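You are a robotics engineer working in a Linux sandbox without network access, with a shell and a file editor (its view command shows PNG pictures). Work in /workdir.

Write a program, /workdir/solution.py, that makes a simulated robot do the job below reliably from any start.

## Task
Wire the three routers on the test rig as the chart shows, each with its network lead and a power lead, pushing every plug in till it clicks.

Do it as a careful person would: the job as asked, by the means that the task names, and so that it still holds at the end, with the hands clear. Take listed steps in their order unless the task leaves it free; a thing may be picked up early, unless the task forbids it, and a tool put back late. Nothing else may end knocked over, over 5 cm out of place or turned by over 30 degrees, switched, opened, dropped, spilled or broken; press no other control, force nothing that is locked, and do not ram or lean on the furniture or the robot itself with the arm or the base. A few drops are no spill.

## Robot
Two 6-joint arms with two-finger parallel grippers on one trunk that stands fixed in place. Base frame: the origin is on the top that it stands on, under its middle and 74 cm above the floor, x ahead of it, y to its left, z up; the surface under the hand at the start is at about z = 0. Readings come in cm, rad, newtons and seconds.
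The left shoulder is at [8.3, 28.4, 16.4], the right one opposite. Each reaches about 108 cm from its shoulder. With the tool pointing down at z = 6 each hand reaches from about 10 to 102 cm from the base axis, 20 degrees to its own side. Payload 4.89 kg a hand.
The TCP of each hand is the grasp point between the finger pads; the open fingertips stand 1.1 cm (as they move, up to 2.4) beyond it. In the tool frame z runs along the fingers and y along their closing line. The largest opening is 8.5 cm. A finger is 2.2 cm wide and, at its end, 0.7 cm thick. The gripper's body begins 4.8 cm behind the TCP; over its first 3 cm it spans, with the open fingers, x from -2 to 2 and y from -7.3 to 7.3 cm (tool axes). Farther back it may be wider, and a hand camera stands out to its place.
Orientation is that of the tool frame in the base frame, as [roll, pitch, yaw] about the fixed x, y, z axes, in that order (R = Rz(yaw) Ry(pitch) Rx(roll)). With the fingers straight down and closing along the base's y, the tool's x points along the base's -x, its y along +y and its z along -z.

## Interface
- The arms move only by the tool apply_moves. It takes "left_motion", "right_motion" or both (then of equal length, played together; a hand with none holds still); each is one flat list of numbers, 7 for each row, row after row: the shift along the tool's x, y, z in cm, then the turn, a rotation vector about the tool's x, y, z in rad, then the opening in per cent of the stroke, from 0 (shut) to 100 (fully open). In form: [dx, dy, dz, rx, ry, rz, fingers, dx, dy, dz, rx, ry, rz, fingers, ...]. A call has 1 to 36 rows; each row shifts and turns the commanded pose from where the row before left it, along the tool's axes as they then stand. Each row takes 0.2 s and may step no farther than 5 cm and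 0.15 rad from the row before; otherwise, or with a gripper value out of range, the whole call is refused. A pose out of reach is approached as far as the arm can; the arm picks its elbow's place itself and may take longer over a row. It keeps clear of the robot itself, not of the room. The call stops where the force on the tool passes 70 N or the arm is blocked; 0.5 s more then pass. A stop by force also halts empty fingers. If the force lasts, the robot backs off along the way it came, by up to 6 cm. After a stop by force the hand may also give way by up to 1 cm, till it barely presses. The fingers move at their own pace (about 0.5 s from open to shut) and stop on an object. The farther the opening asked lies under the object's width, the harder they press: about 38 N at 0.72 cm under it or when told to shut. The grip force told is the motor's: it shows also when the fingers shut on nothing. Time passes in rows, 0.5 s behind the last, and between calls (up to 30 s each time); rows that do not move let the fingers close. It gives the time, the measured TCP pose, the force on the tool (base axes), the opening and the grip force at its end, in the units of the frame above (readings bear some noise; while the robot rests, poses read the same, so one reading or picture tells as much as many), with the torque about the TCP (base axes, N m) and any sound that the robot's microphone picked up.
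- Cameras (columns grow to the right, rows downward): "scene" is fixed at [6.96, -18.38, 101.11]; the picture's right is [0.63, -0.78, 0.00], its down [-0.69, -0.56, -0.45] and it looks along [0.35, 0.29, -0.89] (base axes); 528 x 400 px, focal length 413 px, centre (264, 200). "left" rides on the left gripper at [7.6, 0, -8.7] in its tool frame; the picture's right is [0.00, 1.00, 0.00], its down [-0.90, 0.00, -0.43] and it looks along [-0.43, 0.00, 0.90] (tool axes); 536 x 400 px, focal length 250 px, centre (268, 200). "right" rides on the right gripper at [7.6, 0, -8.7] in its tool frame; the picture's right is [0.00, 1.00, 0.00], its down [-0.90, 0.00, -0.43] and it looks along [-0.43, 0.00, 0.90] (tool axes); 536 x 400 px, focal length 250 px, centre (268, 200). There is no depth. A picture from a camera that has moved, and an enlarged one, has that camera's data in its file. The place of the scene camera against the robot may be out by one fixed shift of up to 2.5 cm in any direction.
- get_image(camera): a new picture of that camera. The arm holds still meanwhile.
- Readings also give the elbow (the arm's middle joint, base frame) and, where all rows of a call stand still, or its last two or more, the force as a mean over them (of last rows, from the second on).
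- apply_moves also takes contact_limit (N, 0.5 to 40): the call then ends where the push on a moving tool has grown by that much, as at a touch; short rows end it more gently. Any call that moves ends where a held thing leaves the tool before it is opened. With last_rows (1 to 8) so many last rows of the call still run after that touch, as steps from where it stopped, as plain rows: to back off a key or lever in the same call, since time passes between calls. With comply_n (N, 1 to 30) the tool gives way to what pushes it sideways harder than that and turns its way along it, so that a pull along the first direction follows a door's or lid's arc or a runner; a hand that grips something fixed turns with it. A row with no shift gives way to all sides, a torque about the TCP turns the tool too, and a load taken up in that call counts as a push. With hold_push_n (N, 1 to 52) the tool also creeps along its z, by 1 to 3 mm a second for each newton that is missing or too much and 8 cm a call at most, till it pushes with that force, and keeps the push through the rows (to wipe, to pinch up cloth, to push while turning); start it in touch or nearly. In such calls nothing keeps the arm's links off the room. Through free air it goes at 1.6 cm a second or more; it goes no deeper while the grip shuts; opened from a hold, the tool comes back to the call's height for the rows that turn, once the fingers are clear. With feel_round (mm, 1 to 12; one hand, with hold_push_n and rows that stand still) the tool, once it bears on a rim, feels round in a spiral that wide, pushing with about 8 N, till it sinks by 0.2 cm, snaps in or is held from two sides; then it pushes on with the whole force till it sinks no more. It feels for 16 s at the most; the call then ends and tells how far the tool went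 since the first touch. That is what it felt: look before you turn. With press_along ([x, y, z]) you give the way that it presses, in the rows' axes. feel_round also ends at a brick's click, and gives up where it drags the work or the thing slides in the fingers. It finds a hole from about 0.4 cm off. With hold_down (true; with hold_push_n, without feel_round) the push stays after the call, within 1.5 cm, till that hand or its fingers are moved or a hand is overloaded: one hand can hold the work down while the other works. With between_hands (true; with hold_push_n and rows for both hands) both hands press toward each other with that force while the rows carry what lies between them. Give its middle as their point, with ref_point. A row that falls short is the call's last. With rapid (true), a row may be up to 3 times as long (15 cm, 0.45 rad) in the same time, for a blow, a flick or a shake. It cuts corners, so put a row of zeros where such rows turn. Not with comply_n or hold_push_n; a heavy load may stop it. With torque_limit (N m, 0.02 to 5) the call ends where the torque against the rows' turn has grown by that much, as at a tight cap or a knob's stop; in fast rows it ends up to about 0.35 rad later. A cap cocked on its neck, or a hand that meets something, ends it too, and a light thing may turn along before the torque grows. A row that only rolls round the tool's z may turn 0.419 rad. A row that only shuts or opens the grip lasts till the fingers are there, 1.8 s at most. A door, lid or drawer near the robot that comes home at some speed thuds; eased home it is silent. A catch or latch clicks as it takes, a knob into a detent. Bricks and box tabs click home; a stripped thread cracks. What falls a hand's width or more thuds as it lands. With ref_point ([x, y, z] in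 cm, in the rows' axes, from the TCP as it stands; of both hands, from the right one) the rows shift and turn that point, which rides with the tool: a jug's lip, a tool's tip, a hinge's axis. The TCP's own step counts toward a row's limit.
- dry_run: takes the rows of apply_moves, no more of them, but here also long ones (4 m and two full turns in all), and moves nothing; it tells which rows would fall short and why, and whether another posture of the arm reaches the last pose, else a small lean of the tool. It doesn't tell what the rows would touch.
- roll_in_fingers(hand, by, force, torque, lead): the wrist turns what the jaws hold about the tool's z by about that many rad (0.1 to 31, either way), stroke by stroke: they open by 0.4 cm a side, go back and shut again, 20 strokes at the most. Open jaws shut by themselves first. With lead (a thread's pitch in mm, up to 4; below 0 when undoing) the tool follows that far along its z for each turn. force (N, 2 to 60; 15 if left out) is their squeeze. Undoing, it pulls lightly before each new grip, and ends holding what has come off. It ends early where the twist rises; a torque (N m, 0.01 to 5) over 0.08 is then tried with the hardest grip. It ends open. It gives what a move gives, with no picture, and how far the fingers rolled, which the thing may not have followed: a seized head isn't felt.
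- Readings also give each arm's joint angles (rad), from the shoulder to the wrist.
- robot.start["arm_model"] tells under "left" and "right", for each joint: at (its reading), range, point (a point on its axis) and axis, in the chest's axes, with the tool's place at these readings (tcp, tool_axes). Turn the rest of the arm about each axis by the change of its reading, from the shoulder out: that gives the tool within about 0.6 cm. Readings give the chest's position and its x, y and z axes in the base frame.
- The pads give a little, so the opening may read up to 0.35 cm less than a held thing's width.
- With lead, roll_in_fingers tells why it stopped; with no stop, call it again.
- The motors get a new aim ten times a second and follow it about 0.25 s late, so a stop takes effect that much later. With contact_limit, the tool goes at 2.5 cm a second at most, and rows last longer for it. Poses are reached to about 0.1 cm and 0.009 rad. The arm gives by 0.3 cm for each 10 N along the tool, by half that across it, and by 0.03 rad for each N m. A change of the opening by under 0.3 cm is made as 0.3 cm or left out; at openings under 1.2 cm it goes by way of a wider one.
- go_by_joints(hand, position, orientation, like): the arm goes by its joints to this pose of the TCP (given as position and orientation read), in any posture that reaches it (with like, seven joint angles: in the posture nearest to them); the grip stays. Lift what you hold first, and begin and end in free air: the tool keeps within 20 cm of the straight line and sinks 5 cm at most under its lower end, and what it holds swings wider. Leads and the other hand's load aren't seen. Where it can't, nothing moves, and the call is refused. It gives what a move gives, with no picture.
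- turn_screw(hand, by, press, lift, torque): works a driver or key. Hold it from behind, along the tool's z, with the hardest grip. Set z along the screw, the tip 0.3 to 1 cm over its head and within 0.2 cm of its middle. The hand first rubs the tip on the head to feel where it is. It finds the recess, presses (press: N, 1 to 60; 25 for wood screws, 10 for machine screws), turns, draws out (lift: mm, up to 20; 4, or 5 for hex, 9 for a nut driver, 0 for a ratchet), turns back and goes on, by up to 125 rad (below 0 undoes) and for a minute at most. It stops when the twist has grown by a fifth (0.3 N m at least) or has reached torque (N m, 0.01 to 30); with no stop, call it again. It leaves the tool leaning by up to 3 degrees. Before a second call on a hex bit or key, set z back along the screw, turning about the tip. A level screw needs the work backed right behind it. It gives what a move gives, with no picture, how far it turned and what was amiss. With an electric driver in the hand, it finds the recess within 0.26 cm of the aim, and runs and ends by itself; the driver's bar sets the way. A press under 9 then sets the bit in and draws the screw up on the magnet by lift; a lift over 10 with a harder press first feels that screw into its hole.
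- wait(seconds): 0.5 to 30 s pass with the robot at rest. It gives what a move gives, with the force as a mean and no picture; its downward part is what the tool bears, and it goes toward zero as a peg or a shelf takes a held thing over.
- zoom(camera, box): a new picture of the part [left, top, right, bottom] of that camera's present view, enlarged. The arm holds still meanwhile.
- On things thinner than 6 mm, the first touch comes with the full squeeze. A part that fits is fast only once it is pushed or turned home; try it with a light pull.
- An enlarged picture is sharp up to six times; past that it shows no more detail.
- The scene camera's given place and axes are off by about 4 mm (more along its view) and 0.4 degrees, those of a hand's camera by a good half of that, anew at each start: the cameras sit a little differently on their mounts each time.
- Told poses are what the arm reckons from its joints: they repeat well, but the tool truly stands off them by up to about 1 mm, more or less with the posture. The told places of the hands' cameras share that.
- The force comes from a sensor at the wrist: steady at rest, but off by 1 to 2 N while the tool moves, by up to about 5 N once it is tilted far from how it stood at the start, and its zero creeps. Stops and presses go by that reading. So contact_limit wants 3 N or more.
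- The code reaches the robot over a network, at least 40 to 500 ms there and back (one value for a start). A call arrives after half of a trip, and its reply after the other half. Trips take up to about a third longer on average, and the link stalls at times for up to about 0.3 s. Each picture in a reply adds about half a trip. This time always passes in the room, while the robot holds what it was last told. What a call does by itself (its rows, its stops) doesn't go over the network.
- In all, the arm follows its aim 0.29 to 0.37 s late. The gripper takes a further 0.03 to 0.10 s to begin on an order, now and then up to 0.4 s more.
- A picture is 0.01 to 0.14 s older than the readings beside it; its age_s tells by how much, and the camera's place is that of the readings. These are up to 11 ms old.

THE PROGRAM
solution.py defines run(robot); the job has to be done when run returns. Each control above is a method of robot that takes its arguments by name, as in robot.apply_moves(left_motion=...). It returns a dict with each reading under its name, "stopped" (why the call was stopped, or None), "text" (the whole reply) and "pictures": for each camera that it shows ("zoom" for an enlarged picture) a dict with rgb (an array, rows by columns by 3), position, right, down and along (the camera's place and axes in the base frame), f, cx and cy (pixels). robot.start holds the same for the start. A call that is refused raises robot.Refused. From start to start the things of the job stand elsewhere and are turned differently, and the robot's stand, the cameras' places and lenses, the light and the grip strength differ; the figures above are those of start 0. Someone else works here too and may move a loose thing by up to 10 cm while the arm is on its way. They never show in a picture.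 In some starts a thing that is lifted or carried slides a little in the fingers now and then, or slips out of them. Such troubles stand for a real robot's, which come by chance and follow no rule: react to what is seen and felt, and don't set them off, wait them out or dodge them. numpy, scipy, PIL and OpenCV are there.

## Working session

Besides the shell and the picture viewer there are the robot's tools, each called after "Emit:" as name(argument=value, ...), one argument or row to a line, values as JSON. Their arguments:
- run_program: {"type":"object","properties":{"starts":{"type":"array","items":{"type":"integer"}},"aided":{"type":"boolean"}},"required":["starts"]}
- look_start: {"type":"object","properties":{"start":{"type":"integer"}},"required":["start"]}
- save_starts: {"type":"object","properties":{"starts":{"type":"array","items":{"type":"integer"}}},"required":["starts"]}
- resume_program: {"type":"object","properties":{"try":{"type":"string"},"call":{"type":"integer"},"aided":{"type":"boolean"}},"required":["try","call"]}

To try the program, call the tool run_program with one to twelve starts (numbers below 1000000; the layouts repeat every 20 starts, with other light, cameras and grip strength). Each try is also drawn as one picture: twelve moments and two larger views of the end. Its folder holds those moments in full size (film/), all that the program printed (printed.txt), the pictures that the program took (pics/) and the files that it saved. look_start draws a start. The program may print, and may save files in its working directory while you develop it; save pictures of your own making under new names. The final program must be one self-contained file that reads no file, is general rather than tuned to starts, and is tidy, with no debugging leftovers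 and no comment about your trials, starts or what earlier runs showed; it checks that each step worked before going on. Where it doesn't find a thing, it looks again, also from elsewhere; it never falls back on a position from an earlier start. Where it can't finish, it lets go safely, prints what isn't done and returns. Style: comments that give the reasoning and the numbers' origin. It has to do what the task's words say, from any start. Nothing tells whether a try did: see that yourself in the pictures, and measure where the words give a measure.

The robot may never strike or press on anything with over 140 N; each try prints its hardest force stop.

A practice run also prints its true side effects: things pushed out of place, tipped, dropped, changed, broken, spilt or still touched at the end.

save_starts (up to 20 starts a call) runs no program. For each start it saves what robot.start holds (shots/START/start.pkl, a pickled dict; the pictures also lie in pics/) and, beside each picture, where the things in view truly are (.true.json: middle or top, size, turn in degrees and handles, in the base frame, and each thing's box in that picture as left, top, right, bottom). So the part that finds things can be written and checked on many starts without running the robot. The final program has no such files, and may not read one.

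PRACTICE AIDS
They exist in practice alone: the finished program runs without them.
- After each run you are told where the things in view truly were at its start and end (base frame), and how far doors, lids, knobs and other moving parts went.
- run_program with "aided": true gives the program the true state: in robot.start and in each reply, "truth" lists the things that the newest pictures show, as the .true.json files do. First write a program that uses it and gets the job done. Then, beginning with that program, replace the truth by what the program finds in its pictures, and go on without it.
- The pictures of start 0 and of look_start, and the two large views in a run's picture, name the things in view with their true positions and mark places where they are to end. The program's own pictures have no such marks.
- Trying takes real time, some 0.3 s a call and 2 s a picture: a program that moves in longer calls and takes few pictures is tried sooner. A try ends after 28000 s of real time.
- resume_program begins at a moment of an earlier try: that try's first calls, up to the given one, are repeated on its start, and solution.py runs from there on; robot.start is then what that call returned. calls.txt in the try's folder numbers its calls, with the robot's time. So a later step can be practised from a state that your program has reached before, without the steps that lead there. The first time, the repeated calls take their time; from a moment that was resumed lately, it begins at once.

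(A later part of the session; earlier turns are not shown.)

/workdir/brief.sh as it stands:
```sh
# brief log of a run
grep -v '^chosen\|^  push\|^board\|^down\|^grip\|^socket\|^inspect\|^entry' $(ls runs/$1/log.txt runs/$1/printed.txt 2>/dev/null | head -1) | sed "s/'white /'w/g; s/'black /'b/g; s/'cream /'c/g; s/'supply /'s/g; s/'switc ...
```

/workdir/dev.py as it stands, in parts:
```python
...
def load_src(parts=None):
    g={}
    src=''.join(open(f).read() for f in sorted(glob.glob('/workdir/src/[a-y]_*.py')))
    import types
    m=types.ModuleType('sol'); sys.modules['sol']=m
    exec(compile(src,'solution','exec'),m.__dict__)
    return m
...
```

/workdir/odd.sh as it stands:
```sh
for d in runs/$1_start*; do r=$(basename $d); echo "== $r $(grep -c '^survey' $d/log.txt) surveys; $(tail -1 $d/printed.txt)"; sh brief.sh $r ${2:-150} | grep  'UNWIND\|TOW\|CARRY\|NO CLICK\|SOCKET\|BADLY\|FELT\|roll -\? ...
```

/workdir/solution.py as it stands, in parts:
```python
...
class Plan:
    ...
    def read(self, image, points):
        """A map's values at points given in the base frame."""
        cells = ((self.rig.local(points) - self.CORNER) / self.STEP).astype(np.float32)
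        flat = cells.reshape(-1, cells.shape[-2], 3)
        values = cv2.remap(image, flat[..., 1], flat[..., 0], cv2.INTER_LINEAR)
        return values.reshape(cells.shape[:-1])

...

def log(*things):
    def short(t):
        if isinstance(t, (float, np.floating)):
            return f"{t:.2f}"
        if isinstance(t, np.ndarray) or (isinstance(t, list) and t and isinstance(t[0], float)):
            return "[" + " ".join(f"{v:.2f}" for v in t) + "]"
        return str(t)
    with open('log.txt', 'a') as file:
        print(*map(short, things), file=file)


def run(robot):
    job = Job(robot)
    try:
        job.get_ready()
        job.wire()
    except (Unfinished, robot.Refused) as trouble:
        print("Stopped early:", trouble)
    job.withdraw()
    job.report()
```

Emit:
run_program(
  starts=[222,223,224,225,227,229,230,236,237,239,233,226],
)

```text
start 222: the program ran to its end; ended at 1245 s after 571 calls; force stops 0; side effects: none; picture: runs/041_start222/film.png
truly, at the start (base frame, cm): yellow network lead middle [33.4, 8.8, 1.7]; yellow network plug middle [33.4, 26.0, 2.0], turned 0.0 degrees; yellow network plug middle [33.4, -8.5, 2.0], turned -180.0 degrees; green network lead middle [30.2, -11.3, 1.7]; green network plug middle [30.2, 7.5, 2.0], turned 0.0 degrees; green network plug middle [30.2, -30.0, 2.0], turned -180.0 degrees; red network lead middle [27.0, -4.3, 1.7]; red network plug middle [27.0, 25.5, 2.0], turned 0.0 degrees; red network plug middle [27.0, -34.0, 2.0], turned -180.0 degrees; black power lead middle [23.7, 0.8, 1.6]; black power plug middle [23.8, 26.8, 2.0], turned 0.0 degrees; black power plug middle [23.8, -25.3, 2.0], turned 180.0 degrees; black power lead middle [20.5, -9.3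, 1.6]; black power plug middle [20.6, 16.8, 2.0], turned 0.0 degrees; black power plug middle [20.6, -35.3, 2.0], turned 180.0 degrees; black power lead middle [17.6, -2.2, 1.6]
truly, at the end (base frame, cm): yellow network lead middle [29.8, 20.2, 3.2]; yellow network plug middle [38.8, 25.6, 4.8], turned -92.0 degrees; yellow network plug middle [38.8, 14.4, 4.8], turned -88.0 degrees; green network lead middle [29.6, 3.1, 3.1]; green network plug middle [38.7, 11.7, 4.8], turned -92.0 degrees; green network plug middle [38.8, -5.4, 4.8], turned -90.0 degrees; red network lead middle [28.1, -12.7, 2.8]; red network plug middle [38.8, 8.8, 4.8], turned -88.0 degrees; red network plug middle [38.8, -34.4, 4.8], turned -91.0 degrees; black power lead middle [28.9, 2.3, 2.9]; black power plug middle [38.6, 21.0, 4.8], turned -89.0 degrees; black power plug middle [38.7, -16.5, 4.8], turned -91.0 degrees; black power lead middle [25.3, -15.2, 2.8]; black power plug middle [38.7, -9.9, 4.8], turned -90.0 degrees; black power plug middle [38.6, -19.7, 4.8], turned -90.0 degrees; black power lead middle [25.5, -31.3, 2.7]
All twelve plugs are home.

start 223: the program ran to its end; ended at 985 s after 559 calls; force stops 0; side effects: none; picture: runs/041_start223/film.png
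truly, at the start (base frame, cm): yellow network lead middle [32.6, 9.5, 1.7]; yellow network plug middle [32.4, 26.8, 2.0], turned 1.0 degrees; yellow network plug middle [32.8, -7.7, 2.0], turned -179.0 degrees; green network lead middle [29.7, -10.5, 1.7]; green network plug middle [29.4, 8.2, 2.0], turned 1.0 degrees; green network plug middle [29.9, -29.3, 2.0], turned -179.0 degrees; red network lead middle [26.4, -3.6, 1.7]; red network plug middle [26.0, 26.2, 2.0], turned 1.0 degrees; red network plug middle [26.7, -33.3, 2.0], turned -179.0 degrees; black power lead middle [23.0, 1.4, 1.6]; black power plug middle [22.8, 27.5, 2.0], turned 1.0 degrees; black power plug middle [23.4, -24.7, 2.0], turned -179.0 degrees; black power lead middle [20.0, -8.6, 1.6]; black power plug middle [19.7, 17.4, 2.0], turned 1.0 degrees; black power plug middle [20.3, -34.7, 2.0], turned -179.0 degrees; black power lead middle [16.9, -1.7, 1.6]
truly, at the end (base frame, cm): yellow network lead middle [28.9, 20.9, 3.2]; yellow network plug middle [37.8, 26.5, 4.8], turned -92.0 degrees; yellow network plug middle [37.8, 15.2, 4.8], turned -87.0 degrees; green network lead middle [28.9, 3.9, 3.2]; green network plug middle [38.0, 12.5, 4.8], turned -91.0 degrees; green network plug middle [38.2, -4.6, 4.8], turned -89.0 degrees; red network lead middle [27.6, -11.9, 2.8]; red network plug middle [37.9, 9.6, 4.8], turned -88.0 degrees; red network plug middle [38.6, -33.6, 4.8], turned -91.0 degrees; black power lead middle [28.2, 3.0, 2.9]; black power plug middle [37.7, 21.8, 4.8], turned -88.0 degrees; black power plug middle [38.2, -15.7, 4.8], turned -90.0 degrees; black power lead middle [24.7, -14.6, 2.7]; black power plug middle [38.0, -9.1, 4.8], turned -89.0 degrees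; black power plug middle [38.1, -18.9, 4.8], turned -89.0 degrees; black power lead middle [25.1, -30.6, 2.8]
All twelve plugs are home.

start 224: the program ran to its end; ended at 1029 s after 579 calls; force stops 0; side effects: none; picture: runs/041_start224/film.png
truly, at the start (base frame, cm): yellow network lead middle [33.4, 8.8, 1.7]; yellow network plug middle [33.4, 26.0, 2.0], turned 0.0 degrees; yellow network plug middle [33.4, -8.5, 2.0], turned -180.0 degrees; green network lead middle [30.2, -11.3, 1.7]; green network plug middle [30.2, 7.5, 2.0], turned 0.0 degrees; green network plug middle [30.2, -30.0, 2.0], turned -180.0 degrees; red network lead middle [27.0, -4.3, 1.7]; red network plug middle [27.0, 25.5, 2.0], turned 0.0 degrees; red network plug middle [27.0, -34.0, 2.0], turned -180.0 degrees; black power lead middle [23.7, 0.8, 1.6]; black power plug middle [23.8, 26.8, 2.0], turned 0.0 degrees; black power plug middle [23.8, -25.3, 2.0], turned 180.0 degrees; black power lead middle [20.5, -9.3, 1.6]; black power plug middle [20.6, 16.8, 2.0], turned 0.0 degrees; black power plug middle [20.6, -35.3, 2.0], turned 180.0 degrees; black power lead middle [17.6, -2.2, 1.6]
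truly, at the end (base frame, cm): yellow network lead middle [29.9, 20.2, 3.2]; yellow network plug middle [38.8, 25.6, 4.8], turned -91.0 degrees; yellow network plug middle [38.8, 14.4, 4.8], turned -89.0 degrees; green network lead middle [29.5, 2.9, 3.1]; green network plug middle [38.8, 11.7, 4.8], turned -90.0 degrees; green network plug middle [38.8, -5.4, 4.8], turned -90.0 degrees; red network lead middle [28.2, -12.7, 2.8]; red network plug middle [38.8, 8.8, 4.8], turned -89.0 degrees; red network plug middle [38.8, -34.4, 4.8], turned -91.0 degrees; black power lead middle [28.9, 2.3, 3.2]; black power plug middle [38.7, 21.0, 4.8], turned -89.0 degrees; black power plug middle [38.7, -16.5, 4.8], turned -91.0 degrees; black power lead middle [25.3, -15.2, 2.8]; black power plug middle [38.6, -10.0, 4.8], turned -90.0 degrees; black power plug middle [38.6, -19.7, 4.8], turned -90.0 degrees; black power lead middle [25.4, -31.2, 2.7]
All twelve plugs are home.

start 225: the program ran to its end; ended at 999 s after 524 calls; force stops 0; side effects: none; picture: runs/041_start225/film.png
truly, at the start (base frame, cm): yellow network lead middle [32.8, 11.1, 1.7]; yellow network plug middle [32.6, 28.3, 2.0], turned 1.0 degrees; yellow network plug middle [33.0, -6.2, 2.0], turned -179.0 degrees; green network lead middle [29.8, -9.0, 1.7]; green network plug middle [29.6, 9.8, 2.0], turned 1.0 degrees; green network plug middle [30.0, -27.7, 2.0], turned -179.0 degrees; red network lead middle [26.5, -2.0, 1.7]; red network plug middle [26.2, 27.8, 2.0], turned 1.0 degrees; red network plug middle [26.9, -31.7, 2.0], turned -179.0 degrees; black power lead middle [23.2, 3.0, 1.6]; black power plug middle [22.9, 29.0, 2.0], turned 1.0 degrees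; black power plug middle [23.6, -23.1, 2.0], turned -179.0 degrees; black power lead middle [20.1, -7.1, 1.6]; black power plug middle [19.9, 19.0, 2.0], turned 1.0 degrees; black power plug middle [20.5, -33.1, 2.0], turned -179.0 degrees; black power lead middle [17.1, -0.1, 1.6]
truly, at the end (base frame, cm): yellow network lead middle [29.1, 22.6, 3.2]; yellow network plug middle [37.9, 28.0, 4.8], turned -92.0 degrees; yellow network plug middle [38.1, 16.8, 4.8], turned -88.0 degrees; green network lead middle [29.0, 5.5, 3.1]; green network plug middle [38.1, 14.1, 4.8], turned -91.0 degrees; green network plug middle [38.3, -3.0, 4.8], turned -89.0 degrees; red network lead middle [27.7, -10.3, 2.8]; red network plug middle [38.1, 11.2, 4.8], turned -87.0 degrees; red network plug middle [38.7, -32.0, 4.8], turned -91.0 degrees; black power lead middle [28.4, 4.6, 2.9]; black power plug middle [37.8, 23.4, 4.8], turned -88.0 degrees; black power plug middle [38.3, -14.1, 4.8], turned -90.0 degrees; black power lead middle [24.9, -13.0, 2.8]; black power plug middle [38.3, -7.6, 4.8], turned -90.0 degrees; black power plug middle [38.3, -17.4, 4.8], turned -89.0 degrees; black power lead middle [25.2, -28.9, 2.7]
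All twelve plugs are home.

start 227: the program ran to its end; ended at 858 s after 476 calls; force stops 0; side effects: none; picture: runs/041_start227/film.png
truly, at the start (base frame, cm): yellow network lead middle [38.4, 13.8, 1.7]; yellow network plug middle [38.4, 31.0, 2.0], turned 0.0 degrees; yellow network plug middle [38.4, -3.5, 2.0], turned -180.0 degrees; green network lead middle [35.2, -6.3, 1.7]; green network plug middle [35.2, 12.5, 2.0], turned 0.0 degrees; green network plug middle [35.2, -25.0, 2.0], turned -180.0 degrees; red network lead middle [32.0, 0.7, 1.7]; red network plug middle [32.0, 30.5, 2.0], turned 0.0 degrees; red network plug middle [32.0, -29.0, 2.0], turned -180.0 degrees; black power lead middle [28.7, 5.8, 1.6]; black power plug middle [28.8, 31.8, 2.0], turned 0.0 degrees; black power plug middle [28.8, -20.3, 2.0], turned 180.0 degrees; black power lead middle [25.5, -4.3, 1.6]; black power plug middle [25.6, 21.8, 2.0], turned 0.0 degrees; black power lead middle [22.6, 2.8, 1.6]; black power plug middle [22.6, 28.8, 2.0], turned 0.0 degrees
truly, at the end (base frame, cm): yellow network lead middle [34.8, 25.3, 3.2]; yellow network plug middle [43.8, 30.6, 4.8], turned -93.0 degrees; yellow network plug middle [43.8, 19.4, 4.8], turned -89.0 degrees; green network lead middle [34.5, 8.1, 3.1]; green network plug middle [43.8, 16.7, 4.8], turned -92.0 degrees; green network plug middle [43.7, -0.4, 4.8], turned -90.0 degrees; red network lead middle [33.1, -7.6, 2.8]; red network plug middle [43.7, 13.8, 4.8], turned -89.0 degrees; red network plug middle [43.9, -29.4, 4.8], turned -91.0 degrees; black power lead middle [33.9, 7.3, 2.9]; black power plug middle [43.6, 26.0, 4.8], turned -89.0 degrees; black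 power plug middle [43.7, -11.5, 4.8], turned -91.0 degrees; black power lead middle [30.3, -10.3, 2.7]; black power plug middle [43.6, -5.0, 4.7], turned -90.0 degrees; black power plug middle [43.7, -14.8, 4.8], turned -90.0 degrees; black power lead middle [30.3, -26.0, 2.8]
All twelve plugs are home.

start 229: the program ran to its end; ended at 915 s after 477 calls; force stops 0; side effects: none; picture: runs/041_start229/film.png
truly, at the start (base frame, cm): yellow network lead middle [37.6, 14.6, 1.7]; yellow network plug middle [37.6, 31.8, 2.0], turned 0.0 degrees; yellow network plug middle [37.5, -2.7, 2.0], turned 180.0 degrees; green network lead middle [34.3, -5.4, 1.7]; green network plug middle [34.4, 13.3, 2.0], turned 0.0 degrees; green network plug middle [34.3, -24.2, 2.0], turned 180.0 degrees; red network lead middle [31.2, 1.6, 1.7]; red network plug middle [31.2, 31.3, 2.0], turned 0.0 degrees; red network plug middle [31.0, -28.2, 2.0], turned 180.0 degrees; black power lead middle [27.9, 6.6, 1.6]; black power plug middle [28.0, 32.7, 2.0], turned 0.0 degrees; black power plug middle [27.9, -19.5, 2.0], turned 180.0 degrees; black power lead middle [24.7, -3.4, 1.6]; black power plug middle [24.8, 22.7, 2.0], turned 0.0 degrees; black power plug middle [24.6, -29.5, 2.0], turned 180.0 degrees; black power lead middle [21.7, 3.6, 1.6]
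truly, at the end (base frame, cm): yellow network lead middle [34.0, 26.2, 3.2]; yellow network plug middle [43.0, 31.4, 4.8], turned -93.0 degrees; yellow network plug middle [43.0, 20.2, 4.8], turned -90.0 degrees; green network lead middle [33.7, 8.9, 3.1]; green network plug middle [42.9, 17.5, 4.8], turned -92.0 degrees; green network plug middle [43.0, 0.3, 4.8], turned -90.0 degrees; red network lead middle [32.0, -6.8, 2.8]; red network plug middle [42.9, 14.6, 4.8], turned -87.0 degrees; red network plug middle [42.8, -28.6, 4.8], turned -92.0 degrees; black power lead middle [33.1, 8.2, 2.9]; black power plug middle [42.8, 26.8, 4.8], turned -89.0 degrees; black power plug middle [42.7, -10.7, 4.8], turned -91.0 degrees; black power lead middle [29.4, -9.5, 2.8]; black power plug middle [42.8, -4.2, 4.8], turned -90.0 degrees; black power plug middle [42.7, -14.0, 4.8], turned -90.0 degrees; black power lead middle [29.5, -25.2, 2.6]
All twelve plugs are home.

start 230: the program ran to its end; ended at 1047 s after 569 calls; force stops 0; side effects: none; picture: runs/041_start230/film.png
truly, at the start (base frame, cm): yellow network lead middle [33.4, 8.8, 1.7]; yellow network plug middle [33.4, 26.0, 2.0], turned 0.0 degrees; yellow network plug middle [33.4, -8.5, 2.0], turned -180.0 degrees; green network lead middle [30.2, -11.3, 1.7]; green network plug middle [30.2, 7.5, 2.0], turned 0.0 degrees; green network plug middle [30.2, -30.0, 2.0], turned -180.0 degrees; red network lead middle [27.0, -4.3, 1.7]; red network plug middle [27.0, 25.5, 2.0], turned 0.0 degrees; red network plug middle [27.0, -34.0, 2.0], turned -180.0 degrees; black power lead middle [23.7, 0.8, 1.6]; black power plug middle [23.8, 26.8, 2.0], turned 0.0 degrees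; black power plug middle [23.8, -25.3, 2.0], turned 180.0 degrees; black power lead middle [20.5, -9.3, 1.6]; black power plug middle [20.6, 16.8, 2.0], turned 0.0 degrees; black power plug middle [20.6, -35.3, 2.0], turned 180.0 degrees; black power lead middle [17.6, -2.2, 1.6]
truly, at the end (base frame, cm): yellow network lead middle [29.8, 20.2, 3.2]; yellow network plug middle [38.8, 25.6, 4.8], turned -91.0 degrees; yellow network plug middle [38.7, 14.4, 4.8], turned -89.0 degrees; green network lead middle [29.5, 3.1, 3.1]; green network plug middle [38.8, 11.7, 4.8], turned -91.0 degrees; green network plug middle [38.7, -5.5, 4.8], turned -89.0 degrees; red network lead middle [28.0, -12.7, 2.8]; red network plug middle [38.7, 8.8, 4.8], turned -87.0 degrees; red network plug middle [38.8, -34.4, 4.8], turned -91.0 degrees; black power lead middle [28.9, 2.4, 2.9]; black power plug middle [38.6, 21.0, 4.8], turned -89.0 degrees; black power plug middle [38.6, -16.5, 4.8], turned -91.0 degrees; black power lead middle [25.3, -15.1, 2.8]; black power plug middle [38.7, -9.9, 4.8], turned -90.0 degrees; black power plug middle [38.6, -19.7, 4.8], turned -90.0 degrees; black power lead middle [25.3, -31.2, 2.7]
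All twelve plugs are home.

start 236: the program ran to its end; ended at 1107 s after 576 calls; force stops 0; side effects: none; picture: runs/041_start236/film.png
truly, at the start (base frame, cm): yellow network lead middle [33.4, 8.8, 1.7]; yellow network plug middle [33.4, 26.0, 2.0], turned 0.0 degrees; yellow network plug middle [33.4, -8.5, 2.0], turned -180.0 degrees; green network lead middle [30.2, -11.3, 1.7]; green network plug middle [30.2, 7.5, 2.0], turned 0.0 degrees; green network plug middle [30.2, -30.0, 2.0], turned -180.0 degrees; red network lead middle [27.0, -4.3, 1.7]; red network plug middle [27.0, 25.5, 2.0], turned 0.0 degrees; red network plug middle [27.0, -34.0, 2.0], turned -180.0 degrees; black power lead middle [23.7, 0.8, 1.6]; black power plug middle [23.8, 26.8, 2.0], turned 0.0 degrees; black power plug middle [23.8, -25.3, 2.0], turned 180.0 degrees; black power lead middle [20.5, -9.3, 1.6]; black power plug middle [20.6, 16.8, 2.0], turned 0.0 degrees; black power plug middle [20.6, -35.3, 2.0], turned 180.0 degrees; black power lead middle [17.6, -2.2, 1.6]
truly, at the end (base frame, cm): yellow network lead middle [29.8, 20.3, 3.2]; yellow network plug middle [38.8, 25.6, 4.8], turned -93.0 degrees; yellow network plug middle [38.8, 14.4, 4.8], turned -89.0 degrees; green network lead middle [29.6, 3.1, 3.1]; green network plug middle [38.8, 11.7, 4.8], turned -91.0 degrees; green network plug middle [38.8, -5.4, 4.8], turned -90.0 degrees; red network lead middle [28.2, -12.7, 2.8]; red network plug middle [38.8, 8.8, 4.8], turned -89.0 degrees; red network plug middle [38.8, -34.4, 4.8], turned -91.0 degrees; black power lead middle [29.0, 2.3, 3.3]; black power plug middle [38.7, 21.0, 4.8], turned -89.0 degrees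; black power plug middle [38.6, -16.5, 4.8], turned -91.0 degrees; black power lead middle [25.3, -15.2, 2.8]; black power plug middle [38.7, -10.0, 4.8], turned -90.0 degrees; black power plug middle [38.6, -19.7, 4.8], turned -90.0 degrees; black power lead middle [25.4, -31.3, 2.8]
All twelve plugs are home.

start 237: the program ran to its end; ended at 1047 s after 590 calls; force stops 0; side effects: none; picture: runs/041_start237/film.png
truly, at the start (base frame, cm): yellow network lead middle [33.4, 8.8, 1.7]; yellow network plug middle [33.4, 26.0, 2.0], turned 0.0 degrees; yellow network plug middle [33.4, -8.5, 2.0], turned -180.0 degrees; green network lead middle [30.2, -11.2, 1.7]; green network plug middle [30.2, 7.5, 2.0], turned 0.0 degrees; green network plug middle [30.2, -30.0, 2.0], turned -180.0 degrees; red network lead middle [27.0, -4.2, 1.7]; red network plug middle [27.0, 25.5, 2.0], turned 0.0 degrees; red network plug middle [27.0, -34.0, 2.0], turned -180.0 degrees; black power lead middle [23.7, 0.8, 1.6]; black power plug middle [23.8, 26.8, 2.0], turned 0.0 degrees; black power plug middle [23.8, -25.3, 2.0], turned -180.0 degrees; black power lead middle [20.5, -9.2, 1.6]; black power plug middle [20.6, 16.8, 2.0], turned 0.0 degrees; black power plug middle [20.6, -35.3, 2.0], turned -180.0 degrees; black power lead middle [17.6, -2.2, 1.6]
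truly, at the end (base frame, cm): yellow network lead middle [29.9, 20.3, 3.2]; yellow network plug middle [38.8, 25.6, 4.8], turned -92.0 degrees; yellow network plug middle [38.8, 14.4, 4.8], turned -89.0 degrees; green network lead middle [29.6, 3.0, 3.1]; green network plug middle [38.8, 11.7, 4.8], turned -91.0 degrees; green network plug middle [38.8, -5.4, 4.8], turned -90.0 degrees; red network lead middle [28.2, -12.8, 2.8]; red network plug middle [38.8, 8.8, 4.8], turned -88.0 degrees; red network plug middle [38.9, -34.4, 4.8], turned -90.0 degrees; black power lead middle [28.9, 2.3, 3.2]; black power plug middle [38.6, 21.0, 4.8], turned -89.0 degrees; black power plug middle [38.7, -16.5, 4.8], turned -91.0 degrees; black power lead middle [25.3, -15.2, 2.8]; black power plug middle [38.7, -9.9, 4.8], turned -90.0 degrees; black power plug middle [38.6, -19.7, 4.8], turned -90.0 degrees; black power lead middle [25.4, -31.2, 2.7]
All twelve plugs are home.

start 239: the program ran to its end; ended at 1074 s after 583 calls; force stops 0; side effects: none; picture: runs/041_start239/film.png
truly, at the start (base frame, cm): yellow network lead middle [33.4, 8.8, 1.7]; yellow network plug middle [33.4, 26.0, 2.0], turned 0.0 degrees; yellow network plug middle [33.4, -8.5, 2.0], turned -180.0 degrees; green network lead middle [30.2, -11.2, 1.7]; green network plug middle [30.2, 7.5, 2.0], turned 0.0 degrees; green network plug middle [30.2, -30.0, 2.0], turned -180.0 degrees; red network lead middle [27.0, -4.2, 1.7]; red network plug middle [27.0, 25.5, 2.0], turned 0.0 degrees; red network plug middle [27.0, -34.0, 2.0], turned -180.0 degrees; black power lead middle [23.7, 0.8, 1.6]; black power plug middle [23.8, 26.8, 2.0], turned 0.0 degrees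; black power plug middle [23.8, -25.3, 2.0], turned -180.0 degrees; black power lead middle [20.5, -9.2, 1.6]; black power plug middle [20.6, 16.8, 2.0], turned 0.0 degrees; black power plug middle [20.6, -35.3, 2.0], turned -180.0 degrees; black power lead middle [17.6, -2.2, 1.6]
truly, at the end (base frame, cm): yellow network lead middle [29.8, 20.3, 3.2]; yellow network plug middle [38.7, 25.7, 4.8], turned -93.0 degrees; yellow network plug middle [38.8, 14.4, 4.8], turned -89.0 degrees; green network lead middle [29.6, 3.2, 3.1]; green network plug middle [38.8, 11.7, 4.8], turned -92.0 degrees; green network plug middle [38.8, -5.5, 4.8], turned -90.0 degrees; red network lead middle [28.2, -12.6, 2.8]; red network plug middle [38.8, 8.8, 4.8], turned -89.0 degrees; red network plug middle [38.9, -34.4, 4.8], turned -91.0 degrees; black power lead middle [28.9, 2.3, 2.9]; black power plug middle [38.6, 21.0, 4.8], turned -89.0 degrees; black power plug middle [38.7, -16.5, 4.8], turned -91.0 degrees; black power lead middle [25.3, -15.1, 2.7]; black power plug middle [38.7, -9.9, 4.8], turned -90.0 degrees; black power plug middle [38.7, -19.7, 4.8], turned -90.0 degrees; black power lead middle [25.4, -31.2, 2.7]
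All twelve plugs are home.

start 233: the program ran to its end; ended at 1306 s after 654 calls; force stops 0; side effects: none; picture: runs/041_start233/film.png
truly, at the start (base frame, cm): yellow network lead middle [33.0, 0.1, 1.7]; yellow network plug middle [32.9, 17.4, 2.0], turned 1.0 degrees; yellow network plug middle [33.2, -17.1, 2.0], turned -179.0 degrees; green network lead middle [30.0, -19.9, 1.7]; green network plug middle [29.8, -1.1, 2.0], turned 1.0 degrees; green network plug middle [30.2, -38.6, 2.0], turned -179.0 degrees; red network lead middle [26.8, -12.9, 1.7]; red network plug middle [26.5, 16.8, 2.0], turned 1.0 degrees; red network plug middle [27.0, -42.7, 2.0], turned -179.0 degrees; black power lead middle [23.4, -7.9, 1.6]; black power plug middle [23.3, 18.1, 2.0], turned 1.0 degrees; black power lead middle [20.3, -18.0, 1.6]; black power plug middle [20.1, 8.1, 2.0], turned 1.0 degrees; black power plug middle [20.6, -44.1, 2.0], turned -179.0 degrees; black power lead middle [17.3, -11.0, 1.6]; black power plug middle [17.1, 15.1, 2.0], turned 1.0 degrees
truly, at the end (base frame, cm): yellow network lead middle [29.4, 11.7, 3.2]; yellow network plug middle [38.3, 17.1, 4.8], turned -92.0 degrees; yellow network plug middle [38.4, 5.8, 4.8], turned -88.0 degrees; green network lead middle [29.2, -5.5, 3.1]; green network plug middle [38.4, 3.1, 4.8], turned -91.0 degrees; green network plug middle [38.5, -14.0, 4.8], turned -89.0 degrees; red network lead middle [28.0, -21.2, 2.7]; red network plug middle [38.4, 0.2, 4.8], turned -88.0 degrees; red network plug middle [38.8, -42.9, 4.8], turned -92.0 degrees; black power lead middle [28.7, -6.3, 3.3]; black power plug middle [38.1, 12.4, 4.8], turned -89.0 degrees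; black power plug middle [38.4, -25.1, 4.8], turned -90.0 degrees; black power lead middle [25.1, -23.7, 2.8]; black power plug middle [38.4, -18.5, 4.8], turned -89.0 degrees; black power plug middle [38.5, -28.3, 4.8], turned -90.0 degrees; black power lead middle [25.3, -39.9, 2.7]
All twelve plugs are home.

start 226: the program ran to its end; ended at 969 s after 507 calls; force stops 0; side effects: none; picture: runs/041_start226/film.png
truly, at the start (base frame, cm): yellow network lead middle [38.4, -1.2, 1.7]; yellow network plug middle [38.4, 16.0, 2.0], turned 0.0 degrees; yellow network plug middle [38.4, -18.5, 2.0], turned -180.0 degrees; green network lead middle [35.2, -21.2, 1.7]; green network plug middle [35.2, -2.5, 2.0], turned 0.0 degrees; green network plug middle [35.2, -40.0, 2.0], turned -180.0 degrees; red network lead middle [32.0, -14.2, 1.7]; red network plug middle [32.0, 15.5, 2.0], turned 0.0 degrees; red network plug middle [32.0, -44.0, 2.0], turned -180.0 degrees; black power lead middle [28.8, -9.2, 1.6]; black power plug middle [28.8, 16.8, 2.0], turned 0.0 degrees; black power plug middle [28.8, -35.3, 2.0], turned -180.0 degrees; black power lead middle [25.6, -19.2, 1.6]; black power plug middle [25.6, 6.8, 2.0], turned 0.0 degrees; black power plug middle [25.6, -45.3, 2.0], turned -180.0 degrees; black power lead middle [22.6, -12.2, 1.6]
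truly, at the end (base frame, cm): yellow network lead middle [34.8, 10.3, 3.2]; yellow network plug middle [43.7, 15.7, 4.8], turned -93.0 degrees; yellow network plug middle [43.8, 4.4, 4.8], turned -88.0 degrees; green network lead middle [34.6, -6.9, 3.1]; green network plug middle [43.9, 1.7, 4.8], turned -90.0 degrees; green network plug middle [43.8, -15.4, 4.8], turned -90.0 degrees; red network lead middle [33.0, -22.7, 2.8]; red network plug middle [43.8, -1.2, 4.8], turned -87.0 degrees; red network plug middle [43.8, -44.4, 4.8], turned -91.0 degrees; black power lead middle [33.9, -7.7, 2.9]; black power plug middle [43.6, 11.0, 4.8], turned -89.0 degrees; black power plug middle [43.6, -26.5, 4.8], turned -91.0 degrees; black power lead middle [30.3, -25.0, 2.7]; black power plug middle [43.7, -19.9, 4.8], turned -90.0 degrees; black power plug middle [43.6, -29.7, 4.8], turned -90.0 degrees; black power lead middle [30.4, -41.2, 2.7]
All twelve plugs are home.
```

```bash
cd /workdir && sh odd.sh 041 170 | cut -c1-190; grep -h WIRING runs/041_*/log.txt | sort | uniq -c; for d in runs/041_*; do echo -n "$(grep -c '^inspect' $d/log.txt) "; done; echo
cat > final.sh <<'E'
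cd /workdir
python - <<'P'
import glob, re, ast
s = "".join(open(f).read() for f in sorted(glob.glob("src/[a-y]_*.py")))
a, b = s.index("def log(*things):"), s.index("def run(robot):")
s = s[:a] + s[b:]
s = "".join(l for l in s.splitlines(True) if not re.match(r"\s*log\(", l))
ast.parse(s)
open("solution.py", "w").write(s)
P
python -m py_compile solution.py
E
sh final.sh; wc -l solution.py; grep -n 'log\b\|open(\|print(' solution.py; awk 'length>100' solution.py
```

```text
== 041_start222 17 surveys; All twelve plugs are home.
== 041_start223 16 surveys; All twelve plugs are home.
close supply C right 0.00 [19.75 6.13 2.00] 1.57 -> [19.45 6.05 1.97] 1.63 0.00 roll -0.20 score 11.15 7.95 0.91
== 041_start224 17 surveys; All twelve plugs are home.
== 041_start225 15 surveys; All twelve plugs are home.
== 041_start226 15 surveys; All twelve plugs are home.
== 041_start227 13 surveys; All twelve plugs are home.
== 041_start229 13 surveys; All twelve plugs are home.
== 041_start230 17 surveys; All twelve plugs are home.
== 041_start233 20 surveys; All twelve plugs are home.
== 041_start236 17 surveys; All twelve plugs are home.
== 041_start237 17 surveys; All twelve plugs are home.
== 041_start239 17 surveys; All twelve plugs are home.
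     12 WIRING [] None
12 12 12 12 12 12 12 12 12 12 12 12 
1615 solution.py
1602:                print(f"{fault}: {', '.join(end.socket for end in ends)}")
1604:            print("All twelve plugs are home.")
1613:        print("Stopped early:", trouble)
```

```bash
cd /workdir && cat > lint.py <<'E'
import ast, re
src=open('solution.py').read(); tree=ast.parse(src)
words=re.findall(r'[A-Za-z_]\w*',re.sub(r'#.*','',src))
from collections import Counter
C=Counter(words)
for n in ast.walk(tree):
    if isinstance(n,(ast.FunctionDef,ast.ClassDef)) and C[n.name]<2 and not n.name.startswith('__'): print('unused def',n.name)
    if isinstance(n,(ast.Import,ast.ImportFrom)):
        for a in n.names:
            if C[(a.asname or a.name)]<2: print('unused import',a.name)
for n in tree.body:
    if isinstance(n,ast.Assign):
        for t in ast.walk(n.targets[0]):
            if isinstance(t,ast.Name) and C[t.id]<2: print('unused const',t.id)
for f in ast.walk(tree):
    if isinstance(f,ast.FunctionDef):
        st={x.id for x in ast.walk(f) if isinstance(x,ast.Name) and isinstance(x.ctx,ast.Store)}|{a.arg for a in f.args.args}
        ld={x.id for x in ast.walk(f) if isinstance(x,ast.Name) and isinstance(x.ctx,ast.Load)}
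        for v in st-ld-{'_','self'}: print('unused local',f.name,v)
st={x.attr for x in ast.walk(tree) if isinstance(x,ast.Attribute) and isinstance(x.ctx,ast.Store)}
ld={x.attr for x in ast.walk(tree) if isinstance(x,ast.Attribute) and isinstance(x.ctx,ast.Load)}
print('attrs never read',st-ld)
E
python lint.py; grep -n -i 'start[s ]*[0-9]\|trial\|earlier\|practice\|debug\|tried\b' solution.py | head
```

```text
attrs never read set()
606:        A plug's shape is tried in every turn: colour counts for it where the plug and its cord
747:                tried = best + scale * np.array(step)
748:                value = score(tried)
750:                    best, top, moved = tried, value, True
```

```bash
cd /workdir && ls runs/041_start222; grep -n 'def find_socket' solution.py; sed -n '/def find_socket/,/def depth/p;/def insert/,$p' solution.py
```

```text
calls.txt
film
film.png
log.txt
pics
printed.txt
solution.py
1369:    def find_socket(self, hand, end):
    def find_socket(self, hand, end):
        """Correct the rig's place by this socket or, if it is too dark, by the nearest spare one.

        A socket shows within 0.2 cm of its place unless the rig has been moved. Only once the rig
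        has been looked at again is the search widened, or it might take a neighbour for it.
        """
        spare = min((name for name in SOCKETS if name not in ORDER),
                    key=lambda name: abs(SOCKETS[name] - SOCKETS[end.socket]))
        for socket in (end.socket, spare):
            view = hand.look(socket_at(self.rig, socket), 3.5)
            for reach in (0.35, 0.8)[:end.tries]:
                pixel = socket_pixel(view, self.rig, socket, reach)
                if pixel is not None:
                    ray = view.axes @ np.r_[(pixel - view.centre) / view.f, 1.0]
                    seen = view.at + ray * (SOCKET_HEIGHT - view.at[2]) / ray[2]
                    self.rig = self.rig.shifted(seen - socket_at(self.rig, socket))
                    return True
        return False

    def depth(self, hand, end, held):
    def insert(self, hand, end, gripped):
        """Carry the held plug to its socket and plug it in; failing that, lay it down again."""
        held, tip_ahead = gripped, None
        if not self.carry(hand, end, held, self.before_socket(end, held, CHECK_GAP)):
            return
        for attempt in range(3):
            if not self.holds(hand, end):
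                break
            held = self.measure_held(hand, end, gripped, tip_ahead)
            if not (self.can_go_home(held)
                    and hand.move(self.before_socket(end, held, 2.0), contact_limit=SNAG)):
                break
            # A socket that does not show has been moved, unless a new survey has borne it out.
            if not self.find_socket(hand, end) and end.tries < 2:
                break
            for gap in (1.1, 0.5):      # in two steps, the second of which corrects the first
                hand.move(self.before_socket(end, held, gap), contact_limit=TOUCH)
            hand.snapped = False
            # Sliding in takes a few newtons; 11 means the catch, or the box beside the socket.
            hand.move(self.before_socket(end, held, BODY_HALF_LENGTH - end.kind.tip), shift=0.1,
                      contact_limit=11.0)
            touched = self.depth(hand, end, held)
            if attempt > 0 and touched < ENTERED and self.holds(hand, end):
                hand.play(hand.still(3), hold_push_n=12, feel_round=6, press_along=[-1, 0, 0])
            if self.push_home(hand, end, held):
                self.release(hand, end)
                end.plugged = True
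                return
            if touched < -0.05:     # it met the box early, so it stands out farther than it looked
                tip_ahead = gripped.local(held.world([end.kind.tip, 0, 0]))[0] - touched + 0.15
            hand.move(self.before_socket(end, held, 0.5), shift=0.3)
            hand.move(self.before_socket(end, held, CHECK_GAP), contact_limit=SNAG)
        else:
            end.jams += 1
        if self.holds(hand, end):
            self.lay_down(hand, end, held)
        else:
            self.set_down(hand, end, held)

    # ------------------------------------------------------------ checking the work
    def hand_for(self, plug):
        return self.take(self.left if plug.at[1] > 0 else self.right)

    def draw_out(self, hand, end, plug):
        """Pull a plug out of this end's socket. Returns its pose in the hand, or None."""
        hand.opening = end.kind.width + 0.5
        grip = grip_on(plug, 0.0)
        held = self.grip(hand, end, plug, grip) if hand.travel(grip.raised(12.0)) else None
        if held:
            hand.move(self.before_socket(end, held, CHECK_GAP), shift=0.3)
            end.plugged = False
        return held

    def inspect(self, end):
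        """See that a plug is still home, as a later lead may have tugged at it.

        One that does not look so is felt for, drawn out and plugged in anew, for the click.
        """
        seated = likeliest = seated_pose(self.rig, end.socket)
        hand = self.hand_for(seated)
        hand.opening = STROKE
        for aside in (0.0, -5.0 * hand.sign):       # a cord may hide it from straight ahead
            at = np.array([-4.0, SOCKETS[end.socket] + aside, 14.0])
            hand.travel(self.rig * Pose(at, 0.0, -0.2))
            view = hand.look(seated.at, 3.0)
            silhouette = Silhouette(view, self.rig, end.colour, seated, dimmest=0.8)
            plug = max((seated.shifted(-out * self.rig.axes[:, 0])
                        for out in np.arange(-0.3, 1.3, 0.05)), key=silhouette.score)
            if silhouette.share(plug) > 0.75:       # a plug fills 0.8 of its outline or more
                if seated.local(plug.at)[0] > -0.33:    # the click is in the last 0.4 cm
                    return
                likeliest = plug
        held = self.draw_out(hand, end, likeliest)
        if held:
            self.insert(hand, end, held)
        else:       # it has dropped out, onto the board below
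            end.plugged = False
            end.seen = seated.shifted(-3.0 * (self.rig.axes[:, 0] + UP))

    def inspect_all(self):
        self.tugged = False
        self.map_board()
        for end in sorted(self.ends, key=lambda end: SOCKETS[end.socket]):
            if end.plugged:
                self.inspect(end)

    def follow_cords(self):
        """The black ends whose cords are not seen to lead to their mates, and two of them that
        are plainly in each other's sockets (or None)."""
        ends = [end for end in self.ends if end.colour == "black"]
        plugs = [seated_pose(self.rig, end.socket) for end in ends]
        links = self.joined("black", ends[0].cord, plugs)
        astray = [end for i, end in enumerate(ends) if links[i, ends.index(end.other)] == 0]
        crossed = ((ends[j], ends[i].other) for i, j in np.argwhere(links == 1)
                   if ends[i] in astray and ends[j] in astray)
        return astray, next(crossed, None)

    def unplug(self, end, rightful):
        """Pull the plug out of this end's socket and lay it down as the other end's."""
        seated = seated_pose(self.rig, end.socket)
        hand = self.hand_for(seated)
        held = self.draw_out(hand, end, seated)
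        if held:
            self.lay_down(hand, rightful, held)
        return bool(held)

    def check_wiring(self):
        """The black leads look alike, so their cords are followed once more.

        A fault has to show from two viewpoints before any plug is pulled.
        """
        self.astray, crossed = self.follow_cords()
        if self.astray:
            self.map_board(variant=2)
            astray, still_crossed = self.follow_cords()
            self.astray = [end for end in self.astray if end in astray]
            crossed = crossed and still_crossed
        if crossed and all(end.tries < PATIENCE for end in crossed) and self.unplug(*crossed):
            self.map_board()
            self.unplug(*crossed[::-1])

    # ------------------------------------------------------------ one step after another
    def advance(self, end):
        """Look the board over and do the next thing that brings this end nearer its socket."""
        self.survey(end.tries if end.balks else 0)
        if self.make_room(end):
            return
        end.tries += 1
        if not end.found and not end.balks:
            end.balks = 1
            return

        def to_socket(grip, held):
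            return [*self.way(grip, self.before_socket(end, held, CHECK_GAP)),
                    self.before_socket(end, held, -2.0)]

        # A grip that does not get to the socket serves to lay the plug where a better one does.
        choice = end.found and end.balks < 2 and (self.choose(end, LEANS[:4], to_socket)
                                                  or self.choose(end, LEANS, lambda grip, held: []))
        if not choice:
            self.tow(end)
            return
        hand, plug, lean = choice
        held = self.pick(hand, end, plug, lean)
        if held and self.can_go_home(held) and hand.reaches(*to_socket(hand.pose, held)):
            self.insert(hand, end, held)
        elif held:
            self.lay_down(hand, end, held)

    def waiting(self):
        return [end for end in self.ends if not end.plugged and end.tries < MOST_TRIES]

    def wire(self):
        """Go by ORDER, but let an end that will not go in wait till the others have had a turn."""
        while self.waiting():
            self.advance(min(self.waiting(), key=lambda end: end.tries // PATIENCE))
            if self.tugged or not self.waiting():
                self.inspect_all()
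            if all(end.plugged for end in self.ends):
                self.check_wiring()

    def withdraw(self):
        """Set down whatever is still held, and take both hands clear."""
        for hand in (self.active, self.other(self.active)):
            if hand.opening == 0:
                low = BOARD_TOP + FINGER_TIP + PLUG_HEIGHT - GRIP_DEPTH
                hand.move(hand.pose.shifted((low - hand.pose.at[2]) * UP), shift=0.3,
                          contact_limit=TOUCH)
                self.let_go(hand, hand.width + 0.7)
            hand.park()

    def report(self):
        faults = {"Not plugged in": [end for end in self.ends if not end.plugged],
                  "Cord not seen to run as the chart shows": self.astray}
        for fault, ends in faults.items():
            if ends:
                print(f"{fault}: {', '.join(end.socket for end in ends)}")
        if not any(faults.values()):
            print("All twelve plugs are home.")


def run(robot):
    job = Job(robot)
    try:
        job.get_ready()
        job.wire()
    except (Unfinished, robot.Refused) as trouble:
        print("Stopped early:", trouble)
    job.withdraw()
    job.report()
```

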